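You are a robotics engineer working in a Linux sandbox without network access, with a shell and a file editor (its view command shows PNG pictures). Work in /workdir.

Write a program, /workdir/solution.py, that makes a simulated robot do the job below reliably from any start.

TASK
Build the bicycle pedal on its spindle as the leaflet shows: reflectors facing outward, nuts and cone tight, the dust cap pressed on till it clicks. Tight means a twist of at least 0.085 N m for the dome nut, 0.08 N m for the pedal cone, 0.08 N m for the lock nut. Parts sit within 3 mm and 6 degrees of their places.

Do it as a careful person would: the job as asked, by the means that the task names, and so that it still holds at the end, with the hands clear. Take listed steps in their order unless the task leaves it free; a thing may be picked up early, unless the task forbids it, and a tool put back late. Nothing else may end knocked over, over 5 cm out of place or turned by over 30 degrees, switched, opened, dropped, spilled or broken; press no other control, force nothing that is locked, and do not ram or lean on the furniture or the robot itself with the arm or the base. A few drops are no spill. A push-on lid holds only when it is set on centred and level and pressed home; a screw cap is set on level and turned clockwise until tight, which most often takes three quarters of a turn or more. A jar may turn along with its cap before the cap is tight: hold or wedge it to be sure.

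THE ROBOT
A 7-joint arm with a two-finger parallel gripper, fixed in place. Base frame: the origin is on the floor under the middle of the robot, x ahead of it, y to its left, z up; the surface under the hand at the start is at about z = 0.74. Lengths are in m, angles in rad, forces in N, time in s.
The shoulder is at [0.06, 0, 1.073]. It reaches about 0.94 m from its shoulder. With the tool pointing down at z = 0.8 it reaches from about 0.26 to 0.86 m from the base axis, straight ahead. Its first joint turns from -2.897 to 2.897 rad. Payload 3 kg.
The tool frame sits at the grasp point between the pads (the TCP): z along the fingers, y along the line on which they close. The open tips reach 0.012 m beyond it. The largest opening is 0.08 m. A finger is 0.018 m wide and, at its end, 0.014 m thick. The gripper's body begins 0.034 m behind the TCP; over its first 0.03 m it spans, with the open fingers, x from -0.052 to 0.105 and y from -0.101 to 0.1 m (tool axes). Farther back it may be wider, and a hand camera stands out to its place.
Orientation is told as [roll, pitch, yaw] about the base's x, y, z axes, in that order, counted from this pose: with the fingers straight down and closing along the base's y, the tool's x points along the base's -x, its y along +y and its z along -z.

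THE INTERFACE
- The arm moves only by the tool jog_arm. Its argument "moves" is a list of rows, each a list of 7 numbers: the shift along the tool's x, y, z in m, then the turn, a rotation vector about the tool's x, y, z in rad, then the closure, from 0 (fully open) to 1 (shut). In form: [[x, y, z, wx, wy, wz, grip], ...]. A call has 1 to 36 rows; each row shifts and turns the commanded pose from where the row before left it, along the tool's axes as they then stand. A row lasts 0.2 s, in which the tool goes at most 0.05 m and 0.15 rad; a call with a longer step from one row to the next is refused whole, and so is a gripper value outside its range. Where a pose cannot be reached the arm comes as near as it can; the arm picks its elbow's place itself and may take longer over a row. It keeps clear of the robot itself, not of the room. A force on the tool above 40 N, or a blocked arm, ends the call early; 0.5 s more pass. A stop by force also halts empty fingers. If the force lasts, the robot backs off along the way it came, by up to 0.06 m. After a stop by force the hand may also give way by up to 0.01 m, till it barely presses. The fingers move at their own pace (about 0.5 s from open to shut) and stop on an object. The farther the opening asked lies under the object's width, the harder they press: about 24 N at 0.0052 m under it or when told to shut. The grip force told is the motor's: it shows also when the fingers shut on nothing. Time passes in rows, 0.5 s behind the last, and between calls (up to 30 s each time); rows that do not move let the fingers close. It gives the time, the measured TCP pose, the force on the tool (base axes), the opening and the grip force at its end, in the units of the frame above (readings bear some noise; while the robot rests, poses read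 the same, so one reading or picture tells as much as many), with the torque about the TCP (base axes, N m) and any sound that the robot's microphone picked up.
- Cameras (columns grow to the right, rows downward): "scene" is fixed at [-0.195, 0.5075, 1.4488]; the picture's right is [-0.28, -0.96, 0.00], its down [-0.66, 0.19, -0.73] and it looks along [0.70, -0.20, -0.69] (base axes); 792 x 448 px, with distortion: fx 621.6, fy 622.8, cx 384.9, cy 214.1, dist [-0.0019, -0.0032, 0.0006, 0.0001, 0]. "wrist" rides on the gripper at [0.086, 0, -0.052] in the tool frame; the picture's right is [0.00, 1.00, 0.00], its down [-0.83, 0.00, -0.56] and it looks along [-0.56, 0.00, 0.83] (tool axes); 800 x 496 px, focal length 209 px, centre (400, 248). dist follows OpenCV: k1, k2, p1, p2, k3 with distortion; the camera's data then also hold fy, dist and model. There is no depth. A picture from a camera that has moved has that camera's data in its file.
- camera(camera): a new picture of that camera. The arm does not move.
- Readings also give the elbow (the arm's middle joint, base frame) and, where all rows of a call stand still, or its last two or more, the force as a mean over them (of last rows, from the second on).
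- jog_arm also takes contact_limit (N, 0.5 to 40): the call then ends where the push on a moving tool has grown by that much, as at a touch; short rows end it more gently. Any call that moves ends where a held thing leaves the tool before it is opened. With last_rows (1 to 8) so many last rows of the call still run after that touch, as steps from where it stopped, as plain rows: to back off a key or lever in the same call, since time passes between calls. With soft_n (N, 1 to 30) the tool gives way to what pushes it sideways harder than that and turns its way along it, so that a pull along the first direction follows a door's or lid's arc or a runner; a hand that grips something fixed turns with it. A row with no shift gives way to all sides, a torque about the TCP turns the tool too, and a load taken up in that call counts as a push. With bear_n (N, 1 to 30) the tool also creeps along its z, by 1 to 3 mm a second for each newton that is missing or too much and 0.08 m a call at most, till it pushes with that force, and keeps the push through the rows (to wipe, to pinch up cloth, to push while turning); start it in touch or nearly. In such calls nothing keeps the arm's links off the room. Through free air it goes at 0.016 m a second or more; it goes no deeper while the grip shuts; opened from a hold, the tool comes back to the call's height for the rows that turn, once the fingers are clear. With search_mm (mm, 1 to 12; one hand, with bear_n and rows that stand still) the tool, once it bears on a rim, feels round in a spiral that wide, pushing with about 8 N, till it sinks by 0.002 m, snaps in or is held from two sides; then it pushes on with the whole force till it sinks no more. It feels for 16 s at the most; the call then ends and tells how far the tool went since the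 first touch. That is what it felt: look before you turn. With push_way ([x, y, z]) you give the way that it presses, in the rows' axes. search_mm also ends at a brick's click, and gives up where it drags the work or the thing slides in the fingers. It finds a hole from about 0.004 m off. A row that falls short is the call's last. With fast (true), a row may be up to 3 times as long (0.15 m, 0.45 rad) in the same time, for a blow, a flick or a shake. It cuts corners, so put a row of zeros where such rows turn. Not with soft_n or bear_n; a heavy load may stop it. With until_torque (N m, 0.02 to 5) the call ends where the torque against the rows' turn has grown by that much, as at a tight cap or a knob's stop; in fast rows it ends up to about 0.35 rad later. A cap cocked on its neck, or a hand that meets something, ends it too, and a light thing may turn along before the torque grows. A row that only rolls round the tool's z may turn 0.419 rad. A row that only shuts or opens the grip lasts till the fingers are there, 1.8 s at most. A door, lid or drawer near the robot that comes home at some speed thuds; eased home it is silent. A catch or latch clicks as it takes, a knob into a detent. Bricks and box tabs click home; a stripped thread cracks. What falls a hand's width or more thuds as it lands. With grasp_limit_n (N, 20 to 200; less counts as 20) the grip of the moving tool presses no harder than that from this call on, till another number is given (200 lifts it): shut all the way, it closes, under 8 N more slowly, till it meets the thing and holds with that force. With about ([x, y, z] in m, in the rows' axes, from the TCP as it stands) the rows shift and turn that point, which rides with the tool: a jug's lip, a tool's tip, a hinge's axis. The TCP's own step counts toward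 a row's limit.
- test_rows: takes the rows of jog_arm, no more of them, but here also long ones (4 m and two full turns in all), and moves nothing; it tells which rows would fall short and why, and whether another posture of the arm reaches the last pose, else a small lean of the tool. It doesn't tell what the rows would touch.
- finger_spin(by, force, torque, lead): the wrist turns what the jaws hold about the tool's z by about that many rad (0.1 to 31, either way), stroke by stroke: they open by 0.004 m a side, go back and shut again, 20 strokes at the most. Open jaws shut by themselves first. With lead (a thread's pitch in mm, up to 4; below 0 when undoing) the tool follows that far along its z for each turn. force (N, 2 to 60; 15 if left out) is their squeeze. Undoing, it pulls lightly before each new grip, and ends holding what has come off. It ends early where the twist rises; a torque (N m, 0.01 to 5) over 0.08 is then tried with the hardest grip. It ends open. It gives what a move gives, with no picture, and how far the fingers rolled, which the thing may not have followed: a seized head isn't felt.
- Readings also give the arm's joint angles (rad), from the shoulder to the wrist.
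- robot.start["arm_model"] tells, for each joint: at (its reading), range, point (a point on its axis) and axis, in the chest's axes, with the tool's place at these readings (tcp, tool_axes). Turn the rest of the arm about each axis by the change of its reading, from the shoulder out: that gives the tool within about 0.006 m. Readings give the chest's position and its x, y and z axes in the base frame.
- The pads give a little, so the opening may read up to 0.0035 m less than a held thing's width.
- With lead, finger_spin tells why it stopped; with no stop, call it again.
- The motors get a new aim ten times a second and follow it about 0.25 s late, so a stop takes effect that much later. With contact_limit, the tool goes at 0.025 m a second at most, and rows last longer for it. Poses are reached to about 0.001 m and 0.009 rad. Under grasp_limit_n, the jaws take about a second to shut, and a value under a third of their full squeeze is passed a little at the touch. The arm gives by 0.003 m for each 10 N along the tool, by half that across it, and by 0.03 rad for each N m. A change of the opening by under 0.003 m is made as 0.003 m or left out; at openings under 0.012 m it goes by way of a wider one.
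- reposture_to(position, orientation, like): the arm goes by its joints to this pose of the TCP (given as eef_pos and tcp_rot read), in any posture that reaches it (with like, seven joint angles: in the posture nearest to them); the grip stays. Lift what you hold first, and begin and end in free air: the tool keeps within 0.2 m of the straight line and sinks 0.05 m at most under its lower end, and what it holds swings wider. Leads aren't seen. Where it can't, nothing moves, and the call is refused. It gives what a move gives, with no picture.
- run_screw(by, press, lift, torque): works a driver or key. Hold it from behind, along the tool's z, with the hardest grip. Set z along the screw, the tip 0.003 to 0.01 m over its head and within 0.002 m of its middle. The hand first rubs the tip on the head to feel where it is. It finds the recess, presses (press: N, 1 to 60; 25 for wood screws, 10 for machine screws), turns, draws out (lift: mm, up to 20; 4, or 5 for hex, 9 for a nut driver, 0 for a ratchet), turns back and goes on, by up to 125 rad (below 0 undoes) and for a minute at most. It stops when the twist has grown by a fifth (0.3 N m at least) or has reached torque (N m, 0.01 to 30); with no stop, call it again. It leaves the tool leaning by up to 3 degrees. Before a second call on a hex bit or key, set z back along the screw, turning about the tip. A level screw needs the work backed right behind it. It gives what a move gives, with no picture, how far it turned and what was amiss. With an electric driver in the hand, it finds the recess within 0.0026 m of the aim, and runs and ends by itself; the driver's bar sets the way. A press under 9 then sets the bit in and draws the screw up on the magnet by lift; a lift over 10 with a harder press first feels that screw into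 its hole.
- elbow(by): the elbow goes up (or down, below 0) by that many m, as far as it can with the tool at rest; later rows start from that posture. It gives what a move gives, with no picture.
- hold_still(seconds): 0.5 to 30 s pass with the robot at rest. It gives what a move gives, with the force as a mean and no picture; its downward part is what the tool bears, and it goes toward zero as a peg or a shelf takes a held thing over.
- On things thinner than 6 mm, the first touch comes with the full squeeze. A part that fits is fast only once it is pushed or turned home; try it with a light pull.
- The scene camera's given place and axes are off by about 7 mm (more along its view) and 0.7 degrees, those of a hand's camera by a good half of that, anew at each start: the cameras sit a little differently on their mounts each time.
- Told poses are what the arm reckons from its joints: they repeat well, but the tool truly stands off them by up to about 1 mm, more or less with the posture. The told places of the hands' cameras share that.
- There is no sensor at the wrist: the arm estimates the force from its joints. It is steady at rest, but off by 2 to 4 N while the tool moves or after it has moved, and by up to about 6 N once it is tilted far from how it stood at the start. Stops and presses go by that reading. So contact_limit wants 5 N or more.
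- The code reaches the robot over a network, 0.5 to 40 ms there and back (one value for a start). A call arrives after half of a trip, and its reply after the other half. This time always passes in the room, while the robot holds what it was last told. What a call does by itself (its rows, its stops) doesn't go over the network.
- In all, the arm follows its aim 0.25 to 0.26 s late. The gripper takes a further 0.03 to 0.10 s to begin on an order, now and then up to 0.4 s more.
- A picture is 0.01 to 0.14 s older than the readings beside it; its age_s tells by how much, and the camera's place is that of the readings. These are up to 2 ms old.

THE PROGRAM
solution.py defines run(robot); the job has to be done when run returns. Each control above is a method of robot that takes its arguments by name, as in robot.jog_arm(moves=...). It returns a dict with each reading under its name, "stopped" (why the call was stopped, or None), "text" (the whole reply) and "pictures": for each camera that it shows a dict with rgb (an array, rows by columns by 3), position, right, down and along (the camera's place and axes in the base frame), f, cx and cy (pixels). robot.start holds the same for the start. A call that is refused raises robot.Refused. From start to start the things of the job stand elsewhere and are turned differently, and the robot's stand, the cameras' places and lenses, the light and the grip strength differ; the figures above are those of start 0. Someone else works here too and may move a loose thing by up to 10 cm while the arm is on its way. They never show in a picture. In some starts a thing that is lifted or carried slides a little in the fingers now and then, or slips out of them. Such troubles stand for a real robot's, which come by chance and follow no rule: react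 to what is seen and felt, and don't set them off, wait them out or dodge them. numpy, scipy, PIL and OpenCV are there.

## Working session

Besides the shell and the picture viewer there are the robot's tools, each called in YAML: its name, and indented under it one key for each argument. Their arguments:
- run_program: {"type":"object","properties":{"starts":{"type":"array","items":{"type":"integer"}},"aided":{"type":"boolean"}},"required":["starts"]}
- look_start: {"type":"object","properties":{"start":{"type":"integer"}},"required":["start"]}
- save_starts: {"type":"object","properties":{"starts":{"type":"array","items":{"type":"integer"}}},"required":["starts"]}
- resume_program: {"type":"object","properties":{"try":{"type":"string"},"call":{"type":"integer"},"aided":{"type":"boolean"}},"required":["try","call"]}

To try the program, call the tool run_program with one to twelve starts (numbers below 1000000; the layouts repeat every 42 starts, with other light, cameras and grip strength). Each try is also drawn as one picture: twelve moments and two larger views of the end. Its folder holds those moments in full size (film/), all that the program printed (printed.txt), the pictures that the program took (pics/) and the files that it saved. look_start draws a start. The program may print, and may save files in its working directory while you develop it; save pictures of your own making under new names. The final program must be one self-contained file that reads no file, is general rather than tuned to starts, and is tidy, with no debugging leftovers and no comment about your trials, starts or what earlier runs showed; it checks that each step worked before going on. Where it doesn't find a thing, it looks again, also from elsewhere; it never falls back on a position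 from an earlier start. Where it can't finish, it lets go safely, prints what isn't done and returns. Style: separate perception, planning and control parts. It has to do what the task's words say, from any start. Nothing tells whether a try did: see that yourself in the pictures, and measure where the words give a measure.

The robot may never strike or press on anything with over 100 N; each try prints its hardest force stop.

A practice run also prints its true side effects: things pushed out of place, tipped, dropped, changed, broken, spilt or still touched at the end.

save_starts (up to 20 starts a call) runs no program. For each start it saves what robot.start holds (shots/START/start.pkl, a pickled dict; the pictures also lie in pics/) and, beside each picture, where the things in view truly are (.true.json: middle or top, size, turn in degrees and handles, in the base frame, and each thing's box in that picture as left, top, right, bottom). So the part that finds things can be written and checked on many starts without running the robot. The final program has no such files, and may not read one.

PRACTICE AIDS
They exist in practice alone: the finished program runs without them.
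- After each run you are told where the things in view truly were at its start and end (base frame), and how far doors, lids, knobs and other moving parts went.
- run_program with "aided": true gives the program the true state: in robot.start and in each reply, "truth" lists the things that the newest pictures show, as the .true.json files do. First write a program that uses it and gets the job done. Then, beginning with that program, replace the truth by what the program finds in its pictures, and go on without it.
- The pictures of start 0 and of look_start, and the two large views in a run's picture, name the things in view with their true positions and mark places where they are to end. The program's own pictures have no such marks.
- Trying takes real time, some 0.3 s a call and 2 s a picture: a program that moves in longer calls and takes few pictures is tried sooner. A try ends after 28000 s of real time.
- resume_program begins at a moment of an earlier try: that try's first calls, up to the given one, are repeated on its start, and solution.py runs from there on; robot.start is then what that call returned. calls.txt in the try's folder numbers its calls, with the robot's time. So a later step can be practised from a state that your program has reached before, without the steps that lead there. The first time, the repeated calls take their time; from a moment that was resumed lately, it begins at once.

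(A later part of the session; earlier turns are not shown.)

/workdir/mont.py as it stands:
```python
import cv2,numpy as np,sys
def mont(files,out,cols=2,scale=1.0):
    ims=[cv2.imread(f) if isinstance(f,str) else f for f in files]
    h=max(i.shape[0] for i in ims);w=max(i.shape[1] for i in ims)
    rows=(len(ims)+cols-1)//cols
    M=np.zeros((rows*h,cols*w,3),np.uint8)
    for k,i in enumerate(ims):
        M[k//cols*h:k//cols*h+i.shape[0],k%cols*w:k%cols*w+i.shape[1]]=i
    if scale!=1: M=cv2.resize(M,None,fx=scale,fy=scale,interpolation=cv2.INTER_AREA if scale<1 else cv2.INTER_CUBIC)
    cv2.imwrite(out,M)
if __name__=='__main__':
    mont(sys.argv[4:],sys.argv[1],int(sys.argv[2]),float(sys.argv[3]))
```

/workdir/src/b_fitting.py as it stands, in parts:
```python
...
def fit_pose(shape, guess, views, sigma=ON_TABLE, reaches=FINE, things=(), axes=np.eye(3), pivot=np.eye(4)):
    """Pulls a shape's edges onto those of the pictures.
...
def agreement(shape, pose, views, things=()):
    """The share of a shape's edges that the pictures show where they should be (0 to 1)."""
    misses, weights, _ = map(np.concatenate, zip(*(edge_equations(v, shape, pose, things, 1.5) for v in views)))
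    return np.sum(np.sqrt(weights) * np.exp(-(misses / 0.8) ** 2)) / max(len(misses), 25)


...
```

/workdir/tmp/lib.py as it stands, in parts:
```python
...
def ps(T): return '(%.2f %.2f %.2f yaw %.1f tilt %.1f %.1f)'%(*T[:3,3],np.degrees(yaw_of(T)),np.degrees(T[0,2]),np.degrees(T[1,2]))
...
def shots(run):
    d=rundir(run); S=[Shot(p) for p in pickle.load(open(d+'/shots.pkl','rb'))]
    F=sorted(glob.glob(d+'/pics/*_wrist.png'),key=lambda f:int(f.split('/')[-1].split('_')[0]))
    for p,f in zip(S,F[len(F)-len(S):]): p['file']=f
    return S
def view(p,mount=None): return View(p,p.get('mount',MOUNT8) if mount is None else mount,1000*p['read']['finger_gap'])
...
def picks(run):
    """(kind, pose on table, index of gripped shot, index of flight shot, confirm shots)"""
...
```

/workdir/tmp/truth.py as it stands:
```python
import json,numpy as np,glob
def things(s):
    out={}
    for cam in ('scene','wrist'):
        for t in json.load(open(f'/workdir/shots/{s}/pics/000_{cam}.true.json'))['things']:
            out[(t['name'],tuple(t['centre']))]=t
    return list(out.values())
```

```bash
cd /workdir; cat src/d_planning.py src/e_arm.py
```

```text
# ======================================================================================
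# Planning
# ======================================================================================

UPPER_ARM, FOREARM, HAND_LENGTH, WRIST_OFFSET = 326.6, 392.8, 207.0, 88.0
TWIST_RANGE = (-2.0, 3.55)
SPARE_GAP = 14.0
CRUISE = 98.0
LOOKOUT_Z = 1065.0


def outward_of(tool):
    """The direction away from the shoulder and across the fingers, in the tool frame."""
    way = (tool[:3, 3] - SHOULDER) @ tool[:3, :2]
    return way / norm(way)


def wrist_of(tool):
    return carry(tool, [*(-WRIST_OFFSET * outward_of(tool)), -HAND_LENGTH])


def reach_left(tool):
    return UPPER_ARM + FOREARM - norm(wrist_of(tool) - SHOULDER)


def reachable(tool, spare=4.0):
    x, y = outward_of(tool)
    twists = twist_of(tool), twist_of(tool) + wrap(np.arctan2(-y, -x) - twist_of(tool))
    return (reach_left(tool) >= spare and norm(tool[:2, 3]) > 290
            and TWIST_RANGE[0] <= min(twists) and max(twists) <= TWIST_RANGE[1])


def drawn_in(tool, spare=8.0):
    """The pose, brought toward the shoulder as far as the arm's length demands."""
    inward = upright(0, 0, 0, bearing_of(tool[:3, 3]))[:3, 0] * -2
    while reach_left(tool) < spare:
        tool = shift(*inward) @ tool
    return tool


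def arm_balls(tool):
    """Centres and radii of balls that fill the wrist and the forearm, whose motor and bar lie on the left."""
    wrist, outward = wrist_of(tool), tool[:3, :2] @ outward_of(tool)
    left = np.cross(outward, tool[:3, 2])
    span = min(norm(SHOULDER - wrist), UPPER_ARM + FOREARM)
    way = (SHOULDER - wrist) / norm(SHOULDER - wrist)
    up = np.array([0, 0, 1]) - way[2] * way
    cosine = (FOREARM ** 2 - UPPER_ARM ** 2 + span ** 2) / (2 * span * FOREARM)
    back = cosine * way + np.sqrt(max(1 - cosine ** 2, 0)) * up / norm(up)
    balls = [(carry(tool, [0, 0, -z]), 48) for z in (125, 160, 200, 245)]
    balls += [(wrist + 44 * outward, 50), (wrist, 50), (wrist + 42 * left, 54), (wrist + 84 * left, 54)]
    balls += [(wrist + 80 * left + along * back, 42) for along in (45, 85, 125, 165)]
    balls += [(wrist + along * back, 62) for along in (200, 245, 290, 340, 390)]
    return tuple(map(np.array, zip(*balls)))


def gap_between(shape, pose, other, other_pose):
    apart = norm(carry(pose, shape.middle) - carry(other_pose, other.middle)) - shape.radius - other.radius
    if apart > 25:
        return apart
    relative = inv(other_pose) @ pose
    return min(other.distance(carry(relative, shape.skeleton)).min(),
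               shape.distance(carry(inv(relative), other.skeleton)).min())


def clearances(tool, gap, obstacles, load=()):
    """How far the hand, the arm and the load stay from each obstacle, and the hand's body from the table."""
    bodies = [(hand_shape(round(gap)), tool), (CAMERA_HOUSING, tool), *((shape, tool @ hold) for shape, hold in load)]
    centres, radii = arm_balls(tool)
    body = np.r_[hand_shape(0).corners[0], hand_shape(0).corners[1], CAMERA_HOUSING.corners[0]]
    found = [carry(tool, body)[:, 2].min() - TABLE_Z]
    for shape, pose in obstacles:
        links = (shape.distance(carry(inv(pose), centres)) - radii).min()
        found.append(min(links, *(gap_between(*body, shape, pose) for body in bodies)))
    return np.array(found)


def crowding(distances, wanted=15.0):
    """A cost that grows as obstacles come nearer than wanted, and steeply once they touch."""
    return np.sum((1 - distances / wanted).clip(min=0) ** 2) + 10 * np.sum((2.5 - distances).clip(min=0))


def cheapest(options, extra_cost):
    """Of (cost, option) pairs the option whose cost is least once extra_cost, which is slow to find, is added."""
    best, least = None, np.inf
    for cost, option in sorted(options, key=lambda pair: pair[0]):
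        if cost >= least:
            break
        cost += extra_cost(option)
        if cost < least:
            best, least = option, cost
    return best, least


def twist_cost(tool):
    return 0.3 * ((twist_of(tool) - TWIST_MIDDLE) / TWIST_SPAN) ** 4


def between(start, goal, share):
    swivel = swivel_between(start, goal)
    spin = rotvec(inv(start) @ turn(z=-swivel) @ goal)
    return nudged(start, share * np.r_[(goal - start)[:3, 3], 0, 0, swivel]) @ turn(*(share * spin))


def path_length(start, goal, stride, sweep):
    """Into how many steps of at most stride and sweep the way between two poses divides."""
    swivel = swivel_between(start, goal)
    spin = norm(rotvec(inv(start) @ turn(z=-swivel) @ goal))
    return max(1, int(np.ceil(max(norm((goal - start)[:3, 3]) / stride, (abs(swivel) + spin) / sweep) - 1e-6)))


def route(start, goal, gap, obstacles, load=()):
    """Waypoints up, across and down to the goal, at the lowest height that clears everything."""
    best, most = None, -np.inf
    hang = max([TIP] + [-carry(goal @ hold, shape.skeleton)[:, 2].min() + goal[2, 3] for shape, hold in load])
    lowest = max(start[2, 3], goal[2, 3], TABLE_Z + CRUISE + hang)
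    for height in [*np.arange(lowest, 1130, 25), max(lowest, 1130)]:
        a, b = (drawn_in(shift(z=height - pose[2, 3]) @ pose, min(8, reach_left(pose))) for pose in (start, goal))
        count = path_length(a, b, 20, 0.2)
        room = np.inf
        for share in np.arange(count + 1) / count:
            room = min(room, clearances(between(a, b, share), gap, obstacles, load).min())
            if room < most:
                break
        if room > most:
            best, most = [a, b, goal], room
        if most > 18:
            break
    return best


def tipped_outward(tool, angle):
    """The pose with the fingertips swung away from the shoulder, about the TCP."""
    bearing = bearing_of(tool[:3, 3])
    return nudged(tool, np.r_[0, 0, 0, angle * np.sin(bearing), -angle * np.cos(bearing), 0])


def within_reach(place, heading):
    """The pose, fingers down, that comes nearest to a place."""
    return drawn_in(tool_pose(place * np.r_[[max(1, 330 / norm(place[:2]))] * 2, 1], heading))


def lookout(place, aside=0.0):
    """A pose high over everything, from which a place and its surroundings are seen."""
    bearing = bearing_of(place)
    return within_reach(carry(upright(*place[:2], LOOKOUT_Z, bearing), [-60, aside, 0]), bearing)


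def viewpoints(place, twists, obstacles):
    """Free poses that point at a place on the table from close by, one for each twist where there is one."""
    for twist in twists:
        aimed = tool_pose(on_table(place), bearing_of(place) + twist)
        tools = (tipped_outward(aimed, lean) @ shift(z=-distance)
                 for distance in (130, 190, 260) for lean in (0, 0.15, 0.3, 0.45, 0.6, -0.3))
        yield from islice((tool for tool in tools if reachable(tool) and clearances(tool, OPEN, obstacles).min() > 20), 1)


@dataclass
class Grasp:
    tool: np.ndarray
    width: float


class Room:
    """What there is round the hand: known obstacles, and evidence of where the table is bare."""

    def __init__(self, obstacles, evidence):
        self.obstacles, self.evidence = obstacles, evidence

    def cost(self, tool, width):
        gap = width + SPARE_GAP
        tips = carry(tool, [[x, side * (gap / 2 + y), TIP] for side in SIDES for x in (-11, 0, 11) for y in (0, 8, 16)])
        low = tips[:, 2].min() < TABLE_Z + 15
        tips[:, 2] = TABLE_Z
        unknown = 1 - self.evidence.ever("table", tips[None]).mean()
        return crowding(clearances(tool, gap, self.obstacles)) + 4 * unknown * low

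    def free_spot(self, near):
        """A bare place on the table, within easy reach and well away from everything."""
        points = grid(on_table(near), 600, 10)
        bare = 10 * cv2.distanceTransform((self.evidence.ever("table", points) > 0.5).astype(np.uint8), cv2.DIST_L2, 3)
        apart = np.min([shape.distance(carry(inv(pose), points + [0, 0, 5])) for shape, pose in self.obstacles], axis=0)
        awkward = (abs(norm(points[..., :2], axis=-1) - 560) - 120).clip(min=0)
        cost = (3 * (80 - bare).clip(min=0) + (130 - apart).clip(min=0) + awkward + 0.1 * norm(points - near, axis=-1))
        return points.reshape(-1, 3)[cost.argmin()]


def grasp_for_fitting(kind, pose, room, use_cost):
    """The best grasp of a standing part in a hold that suits its fitting, or None."""
    options = []
    for heading in kind.headings if tilt_of(pose) < 0.3 else ():
        straight = pose @ tool_pose((0, 0, kind.grip_height), heading)
        for slant in np.arange(0, kind.slant + 1e-6, 0.017):
            tool = tipped_outward(straight, slant)
            if reachable(tool):
                options.append((twist_cost(tool) + 5 * slant + 20 * abs(tool[2, 1]) + use_cost(inv(straight) @ pose), tool))
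                break
    tool, cost = cheapest(options, lambda tool: room.cost(tool, kind.width))
    return Grasp(tool, kind.width) if cost < 10 else None


def leaning_grasps(kind, pose):
    """Grasps of a resting part with level jaws and the hand leaning about them, each with its cost."""
    height = kind.shape.skeleton[:, 2].max()
    level = max(height / 2, height - 11)
    point = carry(pose, [0, 0, level if tilt_of(pose) < 2.4 else height - level])
    for heading, width in kind.grips:
        across = pose[:3, :3] @ [-np.sin(heading), np.cos(heading), 0]
        for lean in np.radians(np.arange(-55, 51, 5)) if abs(across[2]) < 0.13 else ():
            tool_at_zero = tool_pose((0, 0, 0), np.arctan2(-across[0], across[1]), lean)
            pad = carry(tool_at_zero, PAD)
            z = max(point[2] - pad[:, 2].mean(), TABLE_Z + 0.8 - pad[:, 2].min())
            touching = pad[abs(pad[:, 2] + z - point[2]) < 3].mean(0)
            for aside in (0, -4, 4):
                tool = shift(*(point - touching + aside * np.cross(across, [0, 0, 1]))[:2], z) @ tool_at_zero
                if reachable(tool):
                    cost = 2 * abs(lean) + 0.05 * (width - kind.width) + abs(aside) / 4 + 0.2 * (reach_left(tool) < 10)
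                    yield cost + twist_cost(tool), Grasp(tool, width)


def set_down(kind, hold, width, spot, room, overturned):
    """The best tool pose to leave a held part upright at a spot, or an overturned one on its side; and its cost."""
    level = lean_of(hold[:3, 2])
    level -= np.sign(level) * pi / 2 * overturned
    options = []
    for short in np.array([0, 0.5, 1]) * min(kind.steadiness, abs(level)) if abs(level) < 1.4 else ():
        for twist in np.arange(12) * pi / 6:
            tool = tool_pose((0, 0, 0), bearing_of(spot) + twist, level - np.sign(level) * short)
            foot, tips = carry(tool @ hold, kind.shape.skeleton)[:, 2].min(), carry(tool, PAD)[:, 2].min() - 0.5
            tool[:3, 3] = spot - [0, 0, min(foot, tips)]
            inward = -tool[:2, 2] @ spot[:2] / norm(spot[:2])
            if reachable(tool, 15):
                options.append((twist_cost(tool) + inward + 1 + short / kind.steadiness + max(foot - tips, 0), tool))
    return cheapest(options, lambda tool: room.cost(tool, width))


def grasp_for_moving(kind, pose, spot, room):
    """The best grasp to bring a part that is too far away, hemmed in or not upright to a spot, or None."""
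    def further_cost(grasp):
        cost = room.cost(grasp.tool, grasp.width)
        if cost < 30:
            cost += set_down(kind, inv(grasp.tool) @ pose, grasp.width, spot, room, tilt_of(pose) > 2.4)[1]
        return cost

    grasp, cost = cheapest(leaning_grasps(kind, pose), further_cost)
    return grasp if cost < 30 else None


def hops(kind):
    """Offsets from its seat at which a part is tried, one after the other."""
    yield np.eye(4)
    for size in (0.7, 1.4, 2.1):
        if kind in (FRAME_KIND, PLATE_KIND):
            yield from (turn(z=side * size * 0.035) for side in SIDES)
        yield from (shift(x, y) for x, y in polygon(size, 4 if size < 1 else 6))


# ======================================================================================
# Control
# ======================================================================================

class Unfinished(Exception):
    """The job cannot be finished."""


class Setback(Exception):
    """A step went wrong in a way that another attempt may mend."""


class NoGrasp(Setback):
    """The hand cannot get at a part in the way that is needed."""


class Dropped(Setback):
    def __str__(self):
        return "the part has left the fingers"


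class Arm:
    """Moves the hand to poses in the base frame, keeping track of the pose last commanded."""

    def __init__(self, robot):
        self.robot, self.reading = robot, robot.start
        self.mount = CAMERA_MOUNT
        self.closure = float(np.clip(1 - self.gap / OPEN, 0, 1)) if self.reading["grasp_force"] < 5 else 1.0
        self.offset = np.zeros(3)
        self.aim = self.measured

    @property
    def gap(self):
        return 1000 * self.reading["finger_gap"]

    @property
    def force(self):
        return np.array(self.reading["wrist_force"])

    @property
    def measured(self):
        """The tool's pose by the last reading, shifted into the frame in which the hand camera is told."""
        axes = Rotation.from_euler("xyz", self.reading["tcp_rot"]).as_matrix() @ POINTING_DOWN[:3, :3]
        return make_pose(axes, 1000 * np.array(self.reading["eef_pos"]) + self.offset)

    def look(self):
        view = View(self.robot.camera(camera="wrist")["pictures"]["wrist"], self.mount, self.gap)
        change = 0.8 * (view.tool - self.measured)[:3, 3]
        self.offset = self.offset + change
        self.aim = shift(*change) @ self.aim
        return view

    def rows_to(self, goals, stride, sweep):
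        """Rows that lead straight from goal to goal, and the commanded pose after each."""
        rows, poses = [], [self.aim]
        for goal in goals:
            start = poses[-1]
            count = path_length(start, goal, stride, sweep)
            for share in np.arange(1, count + 1) / count:
                step = inv(poses[-1]) @ between(start, goal, share)
                slide, swing = step[:3, 3].round(1), rotvec(step).round(3)
                rows.append([*map(float, slide / 1000), *map(float, swing), self.closure])
                poses.append(poses[-1] @ shift(*slide) @ turn(*swing))
        return rows, poses

    def move(self, *goals, stride=40.0, sweep=0.14, sync=True, **limits):
        """Returns whether the hand came to the last goal without a stop."""
        rows, poses = self.rows_to(goals, stride, sweep)
        for first in range(0, len(rows), 36):
            self.reading = self.robot.jog_arm(moves=rows[first:first + 36], **limits)
            stop = self.reading["stopped"]
            if stop:
                self.aim = self.stop_pose(poses[first:first + 37]) if "row's line" in stop else self.measured
                if "left the tool" in stop:
                    raise Dropped
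                return False
        self.aim = poses[-1]
        slack = (self.measured - self.aim)[:3, 3]
        self.aim = shift(*(0.3 * slack * (sync and norm(slack) < 1.5))) @ self.aim
        return True

    def stop_pose(self, poses):
        """After a touch, the commanded pose is that point of the rows' path which lies nearest to the tool."""
        measured, options = self.measured, []
        for start, end in zip(poses, poses[1:]):
            way, rest = (np.r_[step[:3, 3], 100 * rotvec(step)] for step in (inv(start) @ end, inv(start) @ measured))
            share = np.clip(way @ rest / max(way @ way, 1e-9), 0, 1)
            options.append((norm(rest - share * way), between(start, end, share)))
        miss, pose = min(options, key=lambda option: option[0])
        return pose if miss < 3 else measured

    def go(self, *goals, **options):
        """Moves through free air, and makes sure of having arrived."""
        for _ in range(3):
            if not self.move(*goals, goals[-1], **options):
                raise Setback(f"the arm was stopped: {self.reading['stopped']}")
            miss = inv(self.aim) @ self.measured
            if norm(miss[:3, 3]) < 1.6 and norm(rotvec(miss)) < 0.013:
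                return
            self.aim, goals = self.measured, goals[-1:]
        if norm(miss[:3, 3]) > 4:
            raise Setback("the arm does not reach its goal")

    def reach_down(self, goal):
        """Lowers the open hand round a part, gently."""
        for _ in range(2):
            if self.move(goal, goal, goal, stride=4, contact_limit=9):
                break
        if norm((self.measured - goal)[:3, 3]) > 2.5:
            raise Setback("the hand does not come down to the part")

    def jaws(self, gap):
        self.closure = float(np.clip(1 - gap / OPEN, 0, 1))
        self.reading = self.robot.jog_arm(moves=[[0.0] * 6 + [self.closure]])

    def roll(self, angle):
        self.move(self.aim @ turn(z=angle), self.aim @ turn(z=angle))

    def strokes(self, count, angle, start):
        """Turns a nut clockwise stroke by stroke, beginning and ending with open jaws at the pose start."""
        def rows(roll, closure):
            return [[0.0] * 6 + [closure]] + [[0.0] * 5 + [roll / 3, closure]] * 3 + [[0.0] * 6 + [closure]]

        for first in range(0, count, 3):
            self.reading = self.robot.jog_arm(moves=(rows(angle, 1.0) + rows(-angle, self.closure)) * min(3, count - first))
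            if self.reading["stopped"]:
                self.aim = self.measured
                self.jaws(OPEN * (1 - self.closure))
            self.go(start)

    def spin(self, **how):
        """One call of the robot's own nut turning, which ends with open jaws. Returns whether the twist was reached."""
        self.reading = self.robot.finger_spin(**how)
        self.aim, self.closure = self.measured, float(np.clip(1 - self.gap / OPEN, 0, 1))
        note('  spin', self.reading['text'][-90:].replace('\n', ' '))  #D
        return "twist at the wrist rose" in self.reading["text"]
```

```bash
cd /workdir; cat src/f_workshop.py src/g_job.py
```

```text
# ======================================================================================
# Finding and fetching parts
# ======================================================================================

class Workshop:
    """Knows where things are, and fetches parts."""

    def __init__(self, arm):
        self.arm = arm
        self.stand = self.tray = self.leaflet = self.evidence = None
        self.parts = []
        self.held = self.hold = None

    def fixtures(self):
        things = (STAND, self.stand), (TRAY, self.tray), (LEAFLET, self.leaflet)
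        return [(shape, pose) for shape, pose in things if pose is not None]

    def obstacles(self, *but):
        return self.fixtures() + [(part.kind.shape, part.pose) for part in self.parts
                                  if not part.lost and part not in (self.held, *but)]

    def screens(self, part, *but):
        """The things that may hide a part from the camera."""
        return [(shape, pose) for shape, pose in self.obstacles(part, *but)
                if norm((pose - part.pose)[:2, 3]) < 150 + shape.radius]

    def room(self, *but):
        return Room(self.obstacles(*but), self.evidence)

    def travel(self, goal):
        load = [(self.held.kind.shape, self.hold)] if self.held else []
        self.arm.go(*route(self.arm.aim, goal, self.arm.gap, self.obstacles(), load))

    def look_from(self, tool):
        self.travel(tool)
        return self.arm.look()

    def rise(self, height):
        self.arm.go(drawn_in(shift(z=max(0, height - self.arm.aim[2, 3])) @ self.arm.aim, 4), stride=15)

    # ---- Finding ----

    def first_views(self):
        """The pictures at the start, then ones from a sweep high over the tables."""
        pictures = self.arm.robot.start["pictures"]
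        yield View(pictures["scene"])
        yield View(pictures["wrist"], self.arm.mount, self.arm.gap)
        first = bearing_of(self.arm.aim[:3, 3])
        for bearing in (*np.arange(first, 1.9, 0.5), *np.arange(1.5, -1.9, -0.5)):
            self.arm.go(lookout(carry(upright(*SHOULDER, bearing), [520, 0, 0])))
            yield self.arm.look()

    def find_fixtures(self):
        """Finds the tray, the stand and the leaflet; returns the views from above that showed them."""
        self.rise(LOOKOUT_Z)
        for view in self.first_views():
            work = find_work(Evidence([view]), SHOULDER, 900)
            if work:
                tray, stand = work
                near = np.sign(wrap(bearing_of(self.arm.aim[:3, 3]) - bearing_of(stand[:3, 3]))) or 1
                views = [self.look_from(lookout(stand[:3, 3], 130 * side)) for side in (near, -near)]
                evidence = Evidence(views)
                work = find_work(evidence, tray[:3, 3], 150)
                if work:
                    self.tray, self.stand = work
                    self.leaflet = find_leaflet(evidence, self.stand)
                    return views
        raise Unfinished("the stand and the tray of the pedal's kit were not found")

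    def beside_stand(self, side):
        place = self.stand[:3, 3] + carry(turn(z=yaw_of(self.leaflet)), [270 * side, -20, 190])
        return within_reach(place, bearing_of(place))

    def survey(self):
        """Looks at the stand from all round, which also shows how the hand camera sits, and finds the parts."""
        far = self.find_fixtures()
        side = np.sign(wrap(bearing_of(self.arm.aim[:3, 3]) - bearing_of(self.stand[:3, 3]))) or 1
        far.append(self.look_from(self.beside_stand(side)))
        place = self.stand[:3, 3] + [0, 0, 170]
        near = [self.look_from(drawn_in(tool_pose(place, bearing_of(place) + twist) @ shift(x=-15)))
                for twist in np.radians([-100, -45, 10, 65, 120, 180])]
        far.append(self.look_from(self.beside_stand(-side)))
        self.stand, self.arm.mount, score = calibrate(refined(Evidence(near), STAND_PATTERN, self.stand), near, far)
        note('stand', ps(self.stand), 'cal %.2f' % score, (inv(CAMERA_MOUNT) @ self.arm.mount)[:3, 3].round(1))  #D
        if score < 0.5:
            raise Setback("the pictures of the stand do not agree")
        self.evidence = Evidence(near + far)
        self.leaflet = refined(self.evidence, LEAFLET_PATTERN, self.leaflet)
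        self.tray = fit_pose(TRAY, refined(self.evidence, TRAY_PATTERN, self.tray), near + far, ON_TABLE, COARSE)
        note('tray', ps(self.tray), 'leaflet', ps(self.leaflet))  #D
        self.parts = [Part(kind, self.tray @ place, place) for kind, place in TRAY_PLACES]
        loose = [Part(kind, self.stand, lost=True) for kind in LOOSE_KINDS]
        find_parts(near + far, loose, self.stand[:3, 3], self.obstacles(), any_way=False)
        self.parts += loose

    def look_into_tray(self, views):
        """Follows the tray if it has been moved, and finds lost parts that are at their places in it."""
        self.tray = follow_tray(self.tray, views)
        for part in self.parts:
            if part.place is not None:
                pose, score = settle(part.kind, [self.tray @ part.place], views, self.screens(part))
                note(' tray', ps(self.tray), part.kind.name, part.lost, '%.2f' % score)  #D
                if score > SEEN or not part.lost:
                    part.pose, part.lost = pose if score > SEEN else self.tray @ part.place, False

    def locate(self, part):
        """Searches for a lost part: where it was last known, then ever farther afield. Returns whether it is found."""
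        views = []
        around = carry(upright(*self.stand[:3, 3], yaw_of(self.leaflet)),
                       [[0, -170, 0], [-220, -170, 0], [-220, 40, 0], [220, 40, 0], [220, -170, 0]])
        for places, twists in (([part.pose[:3, 3]], (0, 1.6, pi)), (around, (0.3,)), (around[::-1], (2.4,))):
            for place in places:
                views += [self.look_from(tool) for tool in viewpoints(place, twists, self.obstacles())]
            if views:
                self.look_into_tray(views)
                lost = [other for other in self.parts if other.lost]
                find_parts(views, lost, self.stand[:3, 3], self.obstacles(), any_way=True)
                if not part.lost:
                    return True
        return False

    def confirm(self, part, views):
        """Checks that a part is where it was thought to be, and takes its pose anew."""
        guesses = lookalikes(part.kind, part.pose) if part.place is None else [part.pose]
        pose, score = settle(part.kind, guesses, views, self.screens(part))
        note(' confirm', part.kind.name, ps(pose), 'moved %.1f' % norm((pose - part.pose)[:3, 3]), '%.2f' % score)  #D
        if score < SEEN:
            part.lost = True
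            raise Setback(f"the {part.kind.name} is not where it was")
        part.pose = pose

    # ---- Fetching ----

    def pick(self, part, plan):
        """Takes a part with the grasp that plan() gives, planning anew if the part turns out to rest otherwise."""
        arm, kind = self.arm, part.kind
        grasp, expected = plan(), part.pose
        arm.jaws(grasp.width + SPARE_GAP)
        above = shift(z=max(45, TABLE_Z + 110 - grasp.tool[2, 3])) @ grasp.tool
        views = [self.look_from(drawn_in(above))]
        self.confirm(part, views)
        if norm((part.pose - expected)[:3, 3]) > 1.5 or norm(rotvec(inv(expected) @ part.pose)) > 0.05:
            grasp, expected = plan(), part.pose
            if norm(rotvec(inv(arm.aim) @ grasp.tool)) > 0.3:
                arm.jaws(grasp.width + SPARE_GAP)
                views.append(self.look_from(drawn_in(shift(z=(above - grasp.tool)[2, 3]) @ grasp.tool)))
        arm.go(drawn_in(shift(z=26) @ part.pose @ inv(expected) @ grasp.tool, 4))
        views.append(arm.look())
        self.confirm(part, views)
        arm.reach_down(part.pose @ inv(expected) @ grasp.tool)
        arm.jaws(0)
        if not 0.7 * kind.width < arm.gap < grasp.width + 3:
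            raise Setback(f"the jaws closed to {arm.gap:.1f} mm on the {kind.name}")
        view = arm.look()
        tag(kind.name + ' gripped')  #D
        self.held, self.hold = part, hold_at_rest(kind, part.pose, view, self.screens(part))
        note(' took', kind.name, 'gap %.1f' % arm.gap, 'lean %.0f twist %.0f' % (np.degrees(lean_of(arm.aim[2, :3])), np.degrees(twist_of(arm.aim))), 'hold', ps(POINTING_DOWN @ self.hold))  #D
        self.rise(arm.aim[2, 3] + 25)

    def check_hold(self):
        """Looks at how the part hangs in the fingers."""
        if self.arm.gap < 0.5 * self.held.kind.width:
            raise Dropped
        self.hold = hold_in_flight(self.held.kind, self.hold, self.arm.look())

    def release(self):
        part, self.held = self.held, None
        part.pose, part.place = self.arm.measured @ self.hold, None
        self.arm.jaws(self.arm.gap + 10)

    def put_down(self, spot, overturned=False):
        """Leaves the held part on the table: upright, or on its side if it was overturned."""
        part, width = self.held, self.arm.gap
        for rise in (60, 12):
            tool = set_down(part.kind, self.hold, width, spot, self.room(), overturned)[0]
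            if tool is None:
                raise Setback(f"the {part.kind.name} cannot be put down as it is held")
            if rise > 20:
                self.travel(shift(z=rise) @ tool)
                self.check_hold()
        self.arm.go(shift(z=rise) @ tool)
        self.arm.move(shift(z=-0.5) @ tool, stride=1.5, contact_limit=6)
        self.release()
        self.rise(TABLE_Z + 120)
        part.pose = upright(*on_table(part.pose[:3, 3]), yaw_of(part.pose))
        part.lost = overturned

    def plan_move(self, part, spot):
        grasp = grasp_for_moving(part.kind, part.pose, spot, self.room(part))
        if grasp is None:
            raise NoGrasp(f"there is no way to take the {part.kind.name}")
        return grasp

    def bring_closer(self, part):
        """Moves a part to a free spot within easy reach."""
        spot = self.room(part).free_spot(part.pose[:3, 3])
        overturned = tilt_of(part.pose) > 2.4
        self.pick(part, lambda: self.plan_move(part, spot))
        self.put_down(spot, overturned)

    def fetch(self, part, use_cost):
        """Ends with the part in the fingers, in a hold that suits its fitting."""
        def plan():
            grasp = grasp_for_fitting(part.kind, part.pose, self.room(part), use_cost)
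            if grasp is None:
                raise NoGrasp(f"the {part.kind.name} cannot be taken as it rests")
            return grasp

        for _ in range(4):
            if part.lost and not self.locate(part):
                raise Unfinished(f"the {part.kind.name} is nowhere to be seen")
            try:
                return self.pick(part, plan)
            except NoGrasp:
                self.bring_closer(part)
        raise Setback(f"the {part.kind.name} does not come to rest upright")

    def persist(self, action, attempts=8):
        """Repeats an action until it goes through, drawing the hand back after each setback."""
        for _ in range(attempts):
            try:
                return action()
            except Setback as setback:
                print(f"Setback: {setback}.")
                note('SETBACK', setback)  #D
                self.draw_back(isinstance(setback, Dropped))
        raise Unfinished("too many setbacks")

    def draw_back(self, dropped):
        if self.held and dropped:
            self.held.pose, self.held.lost, self.held = self.arm.measured @ self.hold, True, None
        if not self.held:
            self.arm.jaws(min(OPEN, self.arm.gap + 10))
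        try:
            self.rise(max(TABLE_Z + 170, self.arm.aim[2, 3] + 20))
        except Setback as setback:
            self.draw_back(True) if isinstance(setback, Dropped) and self.held else None

    def clear_the_way(self):
        """Brings closer those parts that are out of reach, or that the growing pedal would hem in."""
        def attempt(part):
            room = Room([*self.fixtures(), (WHOLE_PEDAL, self.stand)], self.evidence)
            if part.lost and not self.locate(part) or grasp_for_fitting(part.kind, part.pose, room, lambda hold: 0):
                return
            try:
                self.bring_closer(part)
            except NoGrasp:
                note('no grasp yet for', part.kind.name)  #D
                return

        for part in self.parts:
            if part.place is None:
                self.persist(lambda: attempt(part))


# ======================================================================================
# The leaflet's steps
# ======================================================================================

STROKE = 1.15
ALONG = (0, pi)
FRAME_Z, TREAD_Z, PLATE_Z = 38.5, 3.1, 71.0


@dataclass
class Step:
    name: str
    kind: Kind
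    seat: np.ndarray        # where the part belongs, counted from its carrier
    carrier: Part           # the part that takes it; None for the stand
    entry: float            # how far over its seat the part first meets the spindle, a rod or the slot
    stop: float             # how far over its seat it is let go, or meets its thread
    headings: tuple = ()    # for a part that is round or a nut: those of the hand that keep clear of the rest
    pitch: float = 0.0      # of its thread
    twist: float = 0.0      # N m to which it is tightened
    part: Part = None


class Assembly:
    """Builds the pedal."""

    def __init__(self, shop):
        self.shop, self.arm = shop, shop.arm
        self.frame = next(part for part in shop.parts if part.kind is FRAME_KIND)
        self.done = []

    def steps(self):
        frame, turning = self.frame, tuple(heading + STROKE / 2 for heading in ALONG)
        sides = turn(), turn(z=pi)
        yield Step("lower ball race", RACE_KIND, shift(z=36), None, 107, 76, ALL_ROUND)
        yield Step("frame", FRAME_KIND, shift(z=FRAME_Z), None, 104.5, 0)
        for side in sides:
            yield Step("tread", TREAD_KIND, side @ shift(ROD_X, 0, TREAD_Z), frame, 80, 0)
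        for tread in [step.part for step in self.done if step.kind is TREAD_KIND]:
            yield Step("reflector", REFLECTOR_KIND, shift(9.7, 0, 8), tread, 60, 15)
        yield Step("end plate", PLATE_KIND, shift(z=PLATE_Z), frame, 33.5, 0)
        for side in sides:
            yield Step("dome nut", DOME_KIND, side @ shift(ROD_X, 0, PLATE_Z + 4), frame, 8, 5.5, turning, 0.8, 0.1)
        yield Step("upper ball race", RACE_KIND, shift(z=117.8), None, 25.2, 5, (-0.4, 0, 0.4, pi - 0.4, pi, pi + 0.4))
        yield Step("cone", CONE_KIND, shift(z=123.1), None, 20, 4.5, turning, 1.0, 0.12)
        yield Step("lock nut", LOCK_NUT_KIND, shift(z=133.1), None, 10, 7, ALL_ROUND, 1.0, 0.15)
        yield Step("dust cap", CAP_KIND, shift(z=75.4), frame, 35, 3.5, ALL_ROUND)

    def seat_of(self, step):
        return (self.shop.stand if step.carrier is None else step.carrier.pose) @ step.seat

    def best_seat(self, step, hold):
        """Of the equivalent poses of a part in its seat, the one that suits the arm best with this hold; and its cost."""
        seat, options = self.seat_of(step), []
        if step.headings:
            spins = np.array(step.headings) - heading_of(inv(hold))
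        else:
            spins = np.arange(0, 2 * pi - 0.01, step.kind.period)
        for spin in spins:
            tool = seat @ turn(z=spin) @ inv(hold)
            tools = [tool, tool @ turn(z=STROKE)] if step.pitch else [tool]
            if all(reachable(tool, 0) for tool in tools):
                options.append((max(map(twist_cost, tools)), seat @ turn(z=spin)))
        return min(options, key=lambda option: option[0], default=(np.inf, None))[::-1]

    # ---- Checking ----

    def inspect(self, count=2):
        """Views of the pedal from that many sides."""
        stand, tools = self.shop.stand, []
        for heading in np.arange(12) * pi / 6:
            tool = drawn_in(stand @ tool_pose((0, 0, 172), heading) @ shift(x=-15))
            if reachable(tool) and heading % pi > 0.1 and (count > 2 or heading % (pi / 2) > 0.1):
                tools.append(tool)
        tools.sort(key=twist_of)
        now = twist_of(self.arm.aim)
        spans = [tools[first:first + 3 * count - 2:3] for first in range(len(tools))]
        spans = [span for span in spans if len(span) == max(map(len, spans))]
        chosen = min((way for span in spans for way in (span, span[::-1])), key=lambda way: abs(twist_of(way[0]) - now))
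        views = [self.shop.look_from(tool) for tool in chosen]
        self.follow_frame(views)
        return views

    def follow_frame(self, views):
        """The frame has some play between its pegs, and what it carries goes with it."""
        if self.frame.fitted:
            before = self.frame.pose
            self.frame.pose = fit_pose(FRAME, before, views, FRAME_PLAY, FINE, self.shop.screens(self.frame))
            note(' frame', ps(inv(self.shop.stand) @ self.frame.pose), '%.2f' % agreement(FRAME, self.frame.pose, views, self.shop.screens(self.frame)))  #D
            for step in self.done:
                if step.carrier is not None:
                    step.part.pose = self.frame.pose @ inv(before) @ step.part.pose

    def measure(self, step, views, rises=(0, 4)):
        """Takes the pose of a part on the pedal anew; returns it as counted from its seat, or None if it is not seen."""
        part, seat = step.part, self.seat_of(step)
        if part.kind is REFLECTOR_KIND:
            pose, score = seat, reflector_shows(seat, views, self.shop.screens(part, step.carrier))
        else:
            pose, score = fit_seated(part.kind, seat, rises, views, self.shop.screens(part))
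        note(' seen', step.name, ps(inv(seat) @ pose), '%.2f' % score)  #D
        if score < SEATED:
            return None
        part.pose = pose
        return inv(seat) @ pose

    def in_place(self, step, offset):
        spin = wrap(yaw_of(offset), step.kind.period) if step.kind.period and not step.pitch else 0
        return offset is not None and norm(offset[:3, 3]) < 2 and max(abs(spin), tilt_of(offset)) < 0.07

    # ---- Fitting ----

    def line_up(self, goal):
        """Brings the held part to a pose, always by the same short way so that the joints' play repeats."""
        arm, hold = self.arm, self.shop.hold
        tool = goal @ inv(hold)
        run_in = carry(turn(z=bearing_of(goal[:3, 3])), [0, 2, 4])
        for _ in range(4):
            arm.move(shift(*run_in) @ tool, tool, tool, sync=False)
            miss = (goal - arm.measured @ hold)[:2, 3]
            if norm(miss) < 0.2:
                break
            tool = shift(*miss) @ tool
        note('  line', miss.round(2))  #D
        return tool

    def lower(self, tool, seat, step):
        """Lowers the held part till its stop or till it sticks, slowly where it may; returns how far over its seat."""
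        left = (self.arm.measured @ self.shop.hold - seat)[2, 3]
        while True:
            levels = [left]
            while levels[-1] > step.stop - 1:
                delicate = levels[-1] > step.entry - 5 or levels[-1] < step.stop + 9
                levels.append(levels[-1] - (1.2 if delicate else 3.5))
            self.arm.move(*(shift(z=level) @ tool for level in (*levels[1:-1], step.stop - 1)), contact_limit=7)
            before, left = left, (self.arm.measured @ self.shop.hold - seat)[2, 3]
            note('  lowered to', (self.arm.measured @ self.shop.hold - seat)[:3, 3].round(2), self.arm.force, bool(self.arm.reading['stopped']))  #D
            if left < step.stop + 1.2 or before - left < 1.2:
                return left

    def insert(self, step):
        """Threads the held part on as far as its stop; where it sticks, it is lifted a little and tried aside."""
        shop = self.shop
        seat, left = self.best_seat(step, shop.hold)[0], step.entry
        if seat is None:
            raise Setback(f"the {step.name} cannot be fitted as it is held")
        shop.travel(shift(z=step.entry + 10) @ seat @ inv(shop.hold))
        shop.check_hold()
        tag(step.name + ' hover')  #D
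        for hop in hops(step.kind):
            rise = left + 1.5
            tool = shift(z=-rise) @ self.line_up(shift(z=rise) @ seat @ hop)
            left = self.lower(tool, seat, step)
            if left < step.stop + 1.2:
                return
        raise Setback(f"the {step.name} sticks {left:.0f} mm over its seat")

    def screw_down(self, step, rise):
        """Runs a nut down from that far over its seat and tightens it. Returns whether the twist was reached."""
        arm, kind = self.arm, step.kind
        axis = (self.seat_of(step) @ shift(z=TIP + 1.3))[:3, 3]
        if kind is LOCK_NUT_KIND:
            for _ in range(3):
                if arm.spin(by=31, lead=step.pitch, torque=step.twist):
                    return arm.spin(by=1.0, lead=step.pitch, torque=step.twist)
            return False
        start = tool_pose(axis, heading_of(arm.aim))
        arm.roll(STROKE)
        arm.jaws(kind.width + 7)
        arm.go(start)
        arm.strokes(int((rise / step.pitch - 0.8) * 2 * pi / STROKE) - 1, STROKE, start)
        stops = 0
        for _ in range(14):
            arm.go(start)
            stops = (stops + 1) * arm.spin(by=STROKE - 0.05, lead=step.pitch, torque=step.twist)
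            if stops == 2:
                return True
        return False

    def press_home(self, step):
        """Presses the held cap down till it clicks."""
        self.arm.move(shift(z=-step.stop - 8) @ self.arm.aim, stride=1.5, contact_limit=25)
        note('  pressed', self.arm.reading.get('heard'), self.arm.force)  #D

    def attempt(self, step):
        shop, part = self.shop, step.part
        if shop.held is not part:
            shop.fetch(part, lambda hold: self.best_seat(step, hold)[1])
        self.insert(step)
        if step.kind is CAP_KIND:
            self.press_home(step)
        if step.pitch:
            part.pose, shop.held = self.seat_of(step), None
            tight = self.screw_down(step, step.stop)
            note('  tight', tight)  #D
        else:
            shop.release()
        part.pose = self.seat_of(step)
        shop.rise(TABLE_Z + 172)
        offset = self.measure(step, self.inspect(3 if step.kind in (FRAME_KIND, TREAD_KIND) else 2))
        if offset is None or not self.in_place(step, offset):
            note('NOT IN PLACE', step.name)  #D
        if step.kind is FRAME_KIND and abs(wrap(yaw_of(part.pose) - yaw_of(shop.stand))) > 1:
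            part.pose = part.pose @ turn(z=pi)

    def build(self):
        shop = self.shop
        for step in self.steps():
            note('STEP', step.name)  #D
            step.part = min((part for part in shop.parts if part.kind is step.kind and not part.fitted),
                            key=lambda part: (part.lost, norm(part.pose[:2, 3])))
            shop.persist(lambda: self.attempt(step))
            step.part.fitted = True
            self.done.append(step)


def run(robot):
    robot = Spy(robot)  #D
    shop = Workshop(Arm(robot))
    robot.arm = shop.arm  #D
    try:
        shop.persist(shop.survey, 3)
        shop.clear_the_way()
        Assembly(shop).build()
        shop.rise(LOOKOUT_Z)
    except Unfinished as reason:
        print(f"Not finished: {reason}.")
    finally:  #D
        dump()  #D
```

```bash
cd /workdir; cat dev.py tmp/lib.py sv.py mk.sh; ls runs | tail -8; ls runs/026_start8; du -sh runs; df -h . | tail -1
```

```text
# ---- development helpers ----
import pickle,time
T0=time.time()
SHOTS=[]; LOG=open('log.txt','w')
class Spy:
    def __init__(s,robot): s.r=robot; s.start=robot.start; s.Refused=robot.Refused; s.last=robot.start; s.n=0
    def __getattr__(s,name):
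        def call(**kw):
            d=getattr(s.r,name)(**kw); s.n+=1
            if name=='camera':
                p=dict(d['pictures'][kw['camera']]); p['tag']=str(s.n); p['cam']=kw['camera']; p['read']={k:v for k,v in s.last.items() if k not in('pictures','truth')}; p['truth']=d.get('truth'); p['mount']=s.arm.mount; del p['rgb']; SHOTS.append(p)
                LOG.write('%d camera %s shot %d\n'%(s.n,kw['camera'],len(SHOTS)-1))
            else:
                if 'eef_pos' in d: s.last=d
                LOG.write('%d r%.0f %s %s %s\n'%(s.n,time.time()-T0,name,{k:(len(v) if k=='moves' else v) for k,v in kw.items()},brief(d)))
            LOG.flush(); return d
        return call
def brief(d):
    if 'eef_pos' not in d: return d['text']
    x={k:v for k,v in d.items() if k not in ('stopped','text','time','eef_pos','tcp_rot','wrist_force','moment','finger_gap','grasp_force','joint angles','elbow',"joints allow a turn about the tool's z of",'chest position','chest axes','pictures','truth','mean force','arm_model')}
    return 't%.0f %s %s F%s M%s g%.1f/%.0f %s'%(d['time'],np.round(np.array(d['eef_pos'])*1000,1),d['tcp_rot'],d['wrist_force'],d['moment'],d['finger_gap']*1000,d['grasp_force'],'q%.2f '%d['joint angles'][2]+str(x).replace('; the commanded pose now lies on the row\'s line, as far along as the tool got','').replace('the force on the tool changed by as much as was asked','touch') if x else 'q%.2f'%d['joint angles'][2])
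def dump(): pickle.dump(SHOTS,open('shots.pkl','wb'))
def tag(t): SHOTS[-1]['tag']=t
def ps(T): return '(%.2f %.2f %.2f yaw %.1f tilt %.1f %.1f)'%(*T[:3,3],np.degrees(yaw_of(T)),np.degrees(T[0,2]),np.degrees(T[1,2]))

def note(*a): LOG.write('# '+' '.join(map(str,a))+'\n'); LOG.flush()
D=np.radians
import sys,pickle,glob
sys.path.insert(0,'/workdir'); sys.path.insert(0,'/workdir/tmp')
NOTES=[]
def note(*a): NOTES.append(' '.join(map(str,a)))
def tag(t): pass
for f in sorted(glob.glob('/workdir/src/*.py')): exec(open(f).read())
from mont import mont
from truth import things
D=np.radians
def start(s): return pickle.load(open(f'/workdir/shots/{s}/start.pkl','rb'))
def tool_of(r): return make_pose(Rotation.from_euler("xyz", r["tcp_rot"]).as_matrix() @ POINTING_DOWN[:3, :3], 1000*np.array(r['eef_pos']))
def ps(T): return '(%.2f %.2f %.2f yaw %.1f tilt %.1f %.1f)'%(*T[:3,3],np.degrees(yaw_of(T)),np.degrees(T[0,2]),np.degrees(T[1,2]))
MOUNT8=CAMERA_MOUNT@shift(.71,-.55,4.26)@turn(0,-.00113,-.0017)
def rundir(run): return sorted(glob.glob('/workdir/runs/'+run+'*'),key=len)[0]
class Shot(dict):
    def __missing__(s,k):
        if k!='rgb': raise KeyError(k)
        return cv2.imread(s['file'])[...,::-1].copy()
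def shots(run):
    d=rundir(run); S=[Shot(p) for p in pickle.load(open(d+'/shots.pkl','rb'))]
    F=sorted(glob.glob(d+'/pics/*_wrist.png'),key=lambda f:int(f.split('/')[-1].split('_')[0]))
    for p,f in zip(S,F[len(F)-len(S):]): p['file']=f
    return S
def view(p,mount=None): return View(p,p.get('mount',MOUNT8) if mount is None else mount,1000*p['read']['finger_gap'])
def overlay(v,items,sc=3,pad=25,box=None,label='',rot=True,occl=()):
    im=cv2.resize((255*(v.image[...,::-1]/255)**.75).astype(np.uint8),None,fx=sc,fy=sc,interpolation=cv2.INTER_CUBIC); allp=[]
    for sh,P in items:
        _,px,_=v.model_edges(sh,P,occl); allp.append(px)
        for q in (px+.5)*sc: cv2.circle(im,(int(q[0]),int(q[1])),1,(0,0,255),-1)
    allp=np.concatenate(allp)
    if box is None:
        if len(allp)==0: return np.zeros((20,20,3),np.uint8)
        box=np.r_[allp.min(0)-pad,allp.max(0)+pad].clip(0).astype(int)
    x0,y0,x1,y1=np.array(box)*sc; im=im[y0:y1,x0:x1]
    im=cv2.rotate(im,cv2.ROTATE_180) if rot else im.copy(); cv2.putText(im,label,(4,16),0,.55,(0,255,255),2); return im
import re
KINDS={k.name:k for k in (*LOOSE_KINDS,RACE_KIND,PLATE_KIND,REFLECTOR_KIND)}
def unps(t):
    x,y,z,yaw,a,b=map(float,re.findall(r'-?\d+\.\d+',t)[:6]); a,b=D(a),D(b); n=np.array([a,b,np.sqrt(max(0,1-a*a-b*b))])
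    X=np.array([np.cos(D(yaw)),np.sin(D(yaw)),0]); X[2]=-(X@n)/max(n[2],1e-3); X/=norm(X)
    return make_pose(np.c_[X,np.cross(n,X),n],(x,y,z))
def picks(run):
    """(kind, pose on table, index of gripped shot, index of flight shot, confirm shots)"""
    out=[]; cur=None; conf=[]
    for l in open(rundir(run)+'/log.txt'):
        m=re.search(r'camera wrist shot (\d+)',l)
        if m: shot=int(m[1])
        m=re.match(r'#  confirm (.*?) (\(.*\))',l)
        if m: kind,pose=KINDS[m[1]],unps(m[2]); conf=conf[-1:]+[shot]
        if 'at rest' in l: cur=[kind,pose,shot,None,conf]; out.append(cur)
        if 'in flight' in l and cur and cur[3] is None: cur[3]=shot
    return out
def sheet(ims,c):
    h,w=max(i.shape[0] for i in ims),max(i.shape[1] for i in ims)
    ims=[cv2.copyMakeBorder(i,0,h-i.shape[0],0,w-i.shape[1],0) for i in ims]; ims+=[np.zeros_like(ims[0])]*(-len(ims)%c)
    cv2.imwrite('/workdir/tmp/m1.png',np.vstack([np.hstack(ims[i:i+c]) for i in range(0,len(ims),c)]))
# usage: sv.py run[,run..] tag-substring|idx,idx box|- cols [scale]
exec(open('/workdir/tmp/lib.py').read())
ims=[]
for run in sys.argv[1].split(','):
    S=shots(run); key=sys.argv[2]
    idx=[int(i) for i in key.split(',')] if key[0] in '-0123456789' else [i for i,p in enumerate(S) if any(k in p['tag'] for k in key.split(','))]
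    for i in idx:
        im=cv2.rotate(S[i]['rgb'][...,::-1].copy(),cv2.ROTATE_180)
        if sys.argv[3]!='-': x0,y0,x1,y1=map(int,sys.argv[3].split(',')); im=im[y0:y1,x0:x1]
        sc=float(sys.argv[5]) if len(sys.argv)>5 else 1
        im=cv2.resize((255*(im/255)**.8).astype(np.uint8),None,fx=sc,fy=sc,interpolation=cv2.INTER_CUBIC if sc>1 else cv2.INTER_AREA)
        cv2.putText(im,'%s %d %s'%(run.split('start')[-1],i,S[i]['tag']),(3,14),0,.5,(0,255,255),1); ims.append(im)
c=int(sys.argv[4]); ims+=[np.zeros_like(ims[0])]*(-len(ims)%c)
cv2.imwrite('/workdir/tmp/m1.png',np.vstack([np.hstack(ims[i:i+c]) for i in range(0,len(ims),c)]))
cat src/*.py dev.py > solution.py
024_start36
024_start37
024_start6
024_start7
025_start8
026_start0
026_start27
026_start8
calls.txt
film
film.png
log.txt
pics
printed.txt
shots.pkl
solution.py
1.2G	runs
/dev/vda        252G  2.8G   79G   4% /
```

```bash
cd /workdir; cat tmp/h1.py; cat > tmp/f1.py <<'E'
exec(open('/workdir/tmp/lib.py').read())
import time
for run in ('026_start0','026_start8','026_start27'):
    S=shots(run)
    for kind,pose,g,f,conf in picks(run):
        V=[view(S[i]) for i in conf]
        t=time.time(); a=agreement(kind.shape,pose,V); t1=time.time()-t
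        t=time.time(); p=fit_pose(kind.shape,pose,V); t2=time.time()-t
        print(run[4:],kind.name,ps(pose),conf,g,f,'%.2f'%a,'%.0f ms %.0f ms'%(1e3*t1,1e3*t2))
E
python3 tmp/f1.py
```

```text
exec(open('tmp/lib.py').read())
ims=[]
for run in ('026_start0','026_start8'):
    S=shots(run)
    for kind,pose,g,f,conf in picks(run):
        if kind not in (LOCK_NUT_KIND,DOME_KIND): continue
        v=view(S[g]); h=hold_at_rest(kind,pose,v,[])
        ims.append(overlay(v,[(kind.shape,v.tool@h)],7,box=(378,300,422,346),label=kind.name[:4]+NOTES[-1][-5:]))
        v=view(S[conf[-1]]); ims.append(overlay(v,[(kind.shape,pose)],7,box=(378,258,422,304),label='conf'))
sheet(ims,5)
start0 tread (329.09 385.64 739.47 yaw -29.8 tilt 0.0 0.0) [10, 11] 12 13 0.77 4 ms 13 ms
start0 dust cap (347.23 456.40 739.64 yaw -0.0 tilt 0.0 0.0) [14, 15] 16 17 0.55 3 ms 10 ms
start0 lock nut (426.34 302.28 739.57 yaw 26.8 tilt 0.0 0.0) [18, 19] 20 21 0.82 3 ms 10 ms
start0 ball race (576.22 184.45 759.53 yaw -46.6 tilt 0.0 -0.0) [22, 23] 24 25 0.72 3 ms 9 ms
start0 frame (304.74 304.71 739.67 yaw 83.2 tilt 0.0 0.0) [28, 29] 30 31 0.69 6 ms 23 ms
start0 tread (263.15 427.97 739.32 yaw 140.5 tilt 0.0 0.0) [35, 36] 37 38 0.85 3 ms 12 ms
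start0 tread (139.42 505.67 739.58 yaw -8.5 tilt 0.0 -0.0) [42, 43] 44 45 0.82 3 ms 12 ms
start0 reflector (534.59 320.52 749.77 yaw 131.5 tilt -0.8 0.5) [49, 50] 51 52 0.54 3 ms 11 ms
start0 reflector (569.35 283.33 749.44 yaw -46.3 tilt 0.8 -0.9) [55, 56] 57 58 0.57 3 ms 12 ms
start0 end plate (511.56 249.86 761.37 yaw -46.6 tilt 0.0 -0.0) [61, 62] 63 64 0.85 3 ms 13 ms
start0 dome nut (455.19 433.12 739.88 yaw 0.0 tilt 0.0 0.0) [67, 68] 69 70 0.74 2 ms 8 ms
start0 dome nut (729.27 427.01 739.97 yaw 0.0 tilt 0.0 -0.0) [73, 74] 75 76 0.70 2 ms 8 ms
start0 ball race (616.99 232.46 759.50 yaw -46.6 tilt 0.0 -0.0) [79, 80] 81 82 0.68 3 ms 10 ms
start0 cone (488.59 102.15 739.61 yaw 0.0 tilt 0.0 0.0) [85, 86] 87 88 0.83 3 ms 10 ms
start0 lock nut (394.93 195.16 739.95 yaw -26.9 tilt 0.0 0.0) [91, 92] 93 94 0.48 3 ms 9 ms
start0 dust cap (298.02 536.09 739.66 yaw -99.0 tilt 0.0 0.0) [97, 98] 99 100 0.52 3 ms 9 ms
start8 ball race (472.46 367.67 759.47 yaw -53.2 tilt 0.0 -0.0) [10, 11] 12 13 0.78 3 ms 9 ms
start8 frame (214.96 366.69 739.68 yaw 83.0 tilt 0.0 0.0) [16, 17] 18 19 0.74 6 ms 23 ms
start8 tread (76.46 572.79 739.77 yaw -62.3 tilt 0.0 -0.0) [23, 24] 25 26 0.86 3 ms 12 ms
start8 tread (289.00 573.57 739.57 yaw -135.1 tilt 0.0 0.0) [30, 31] 32 33 0.75 3 ms 12 ms
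start8 reflector (477.24 466.52 749.70 yaw -50.6 tilt 0.2 -0.6) [37, 38] 39 40 0.59 3 ms 11 ms
start8 reflector (446.75 506.58 749.43 yaw 125.8 tilt -0.8 1.3) [43, 44] 45 46 0.62 3 ms 12 ms
start8 end plate (415.37 439.99 761.29 yaw -53.2 tilt 0.0 -0.0) [49, 50] 51 52 0.91 3 ms 14 ms
start8 dome nut (459.17 289.96 739.89 yaw 0.0 tilt 0.0 -0.0) [55, 56] 57 58 0.76 3 ms 8 ms
start8 dome nut (153.04 660.52 739.99 yaw 0.0 tilt 0.0 0.0) [61, 62] 63 64 0.76 3 ms 9 ms
start8 ball race (518.50 410.92 759.46 yaw -53.2 tilt 0.0 -0.0) [67, 68] 69 70 0.76 2 ms 9 ms
start8 cone (312.65 288.31 739.74 yaw 0.0 tilt 0.0 0.0) [73, 74] 75 76 0.85 3 ms 10 ms
start8 lock nut (373.38 361.87 739.27 yaw 22.6 tilt 0.0 0.0) [79, 80] 81 82 0.88 2 ms 9 ms
start8 dust cap (174.29 601.22 739.47 yaw 0.0 tilt 0.0 -0.0) [85, 86] 87 88 0.62 3 ms 10 ms
start27 frame (249.60 782.48 739.51 yaw 158.8 tilt 0.0 0.0) [10, 11] 12 13 0.66 6 ms 26 ms
start27 tread (278.27 644.03 739.14 yaw 71.5 tilt 0.0 0.0) [14, 15] 16 17 0.80 3 ms 12 ms
start27 tread (425.43 780.22 739.11 yaw 19.4 tilt 0.0 0.0) [18, 19] 20 21 0.72 3 ms 12 ms
start27 tread (418.69 372.33 751.86 yaw 78.1 tilt -38.6 -42.3) [31, 33] 34 None 0.51 3 ms 11 ms
start27 cone (673.02 630.65 739.84 yaw 0.0 tilt 0.0 0.0) [49, 50] 51 52 0.71 3 ms 10 ms
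start27 ball race (572.79 439.19 759.36 yaw -44.7 tilt 0.0 -0.0) [53, 54] 55 56 0.63 3 ms 9 ms
start27 frame (120.89 672.66 739.74 yaw 130.1 tilt 0.0 0.0) [59, 60] 61 62 0.65 6 ms 25 ms
start27 tread (309.31 493.70 739.67 yaw 93.4 tilt -0.0 0.0) [66, 67] 68 69 0.78 3 ms 12 ms
```

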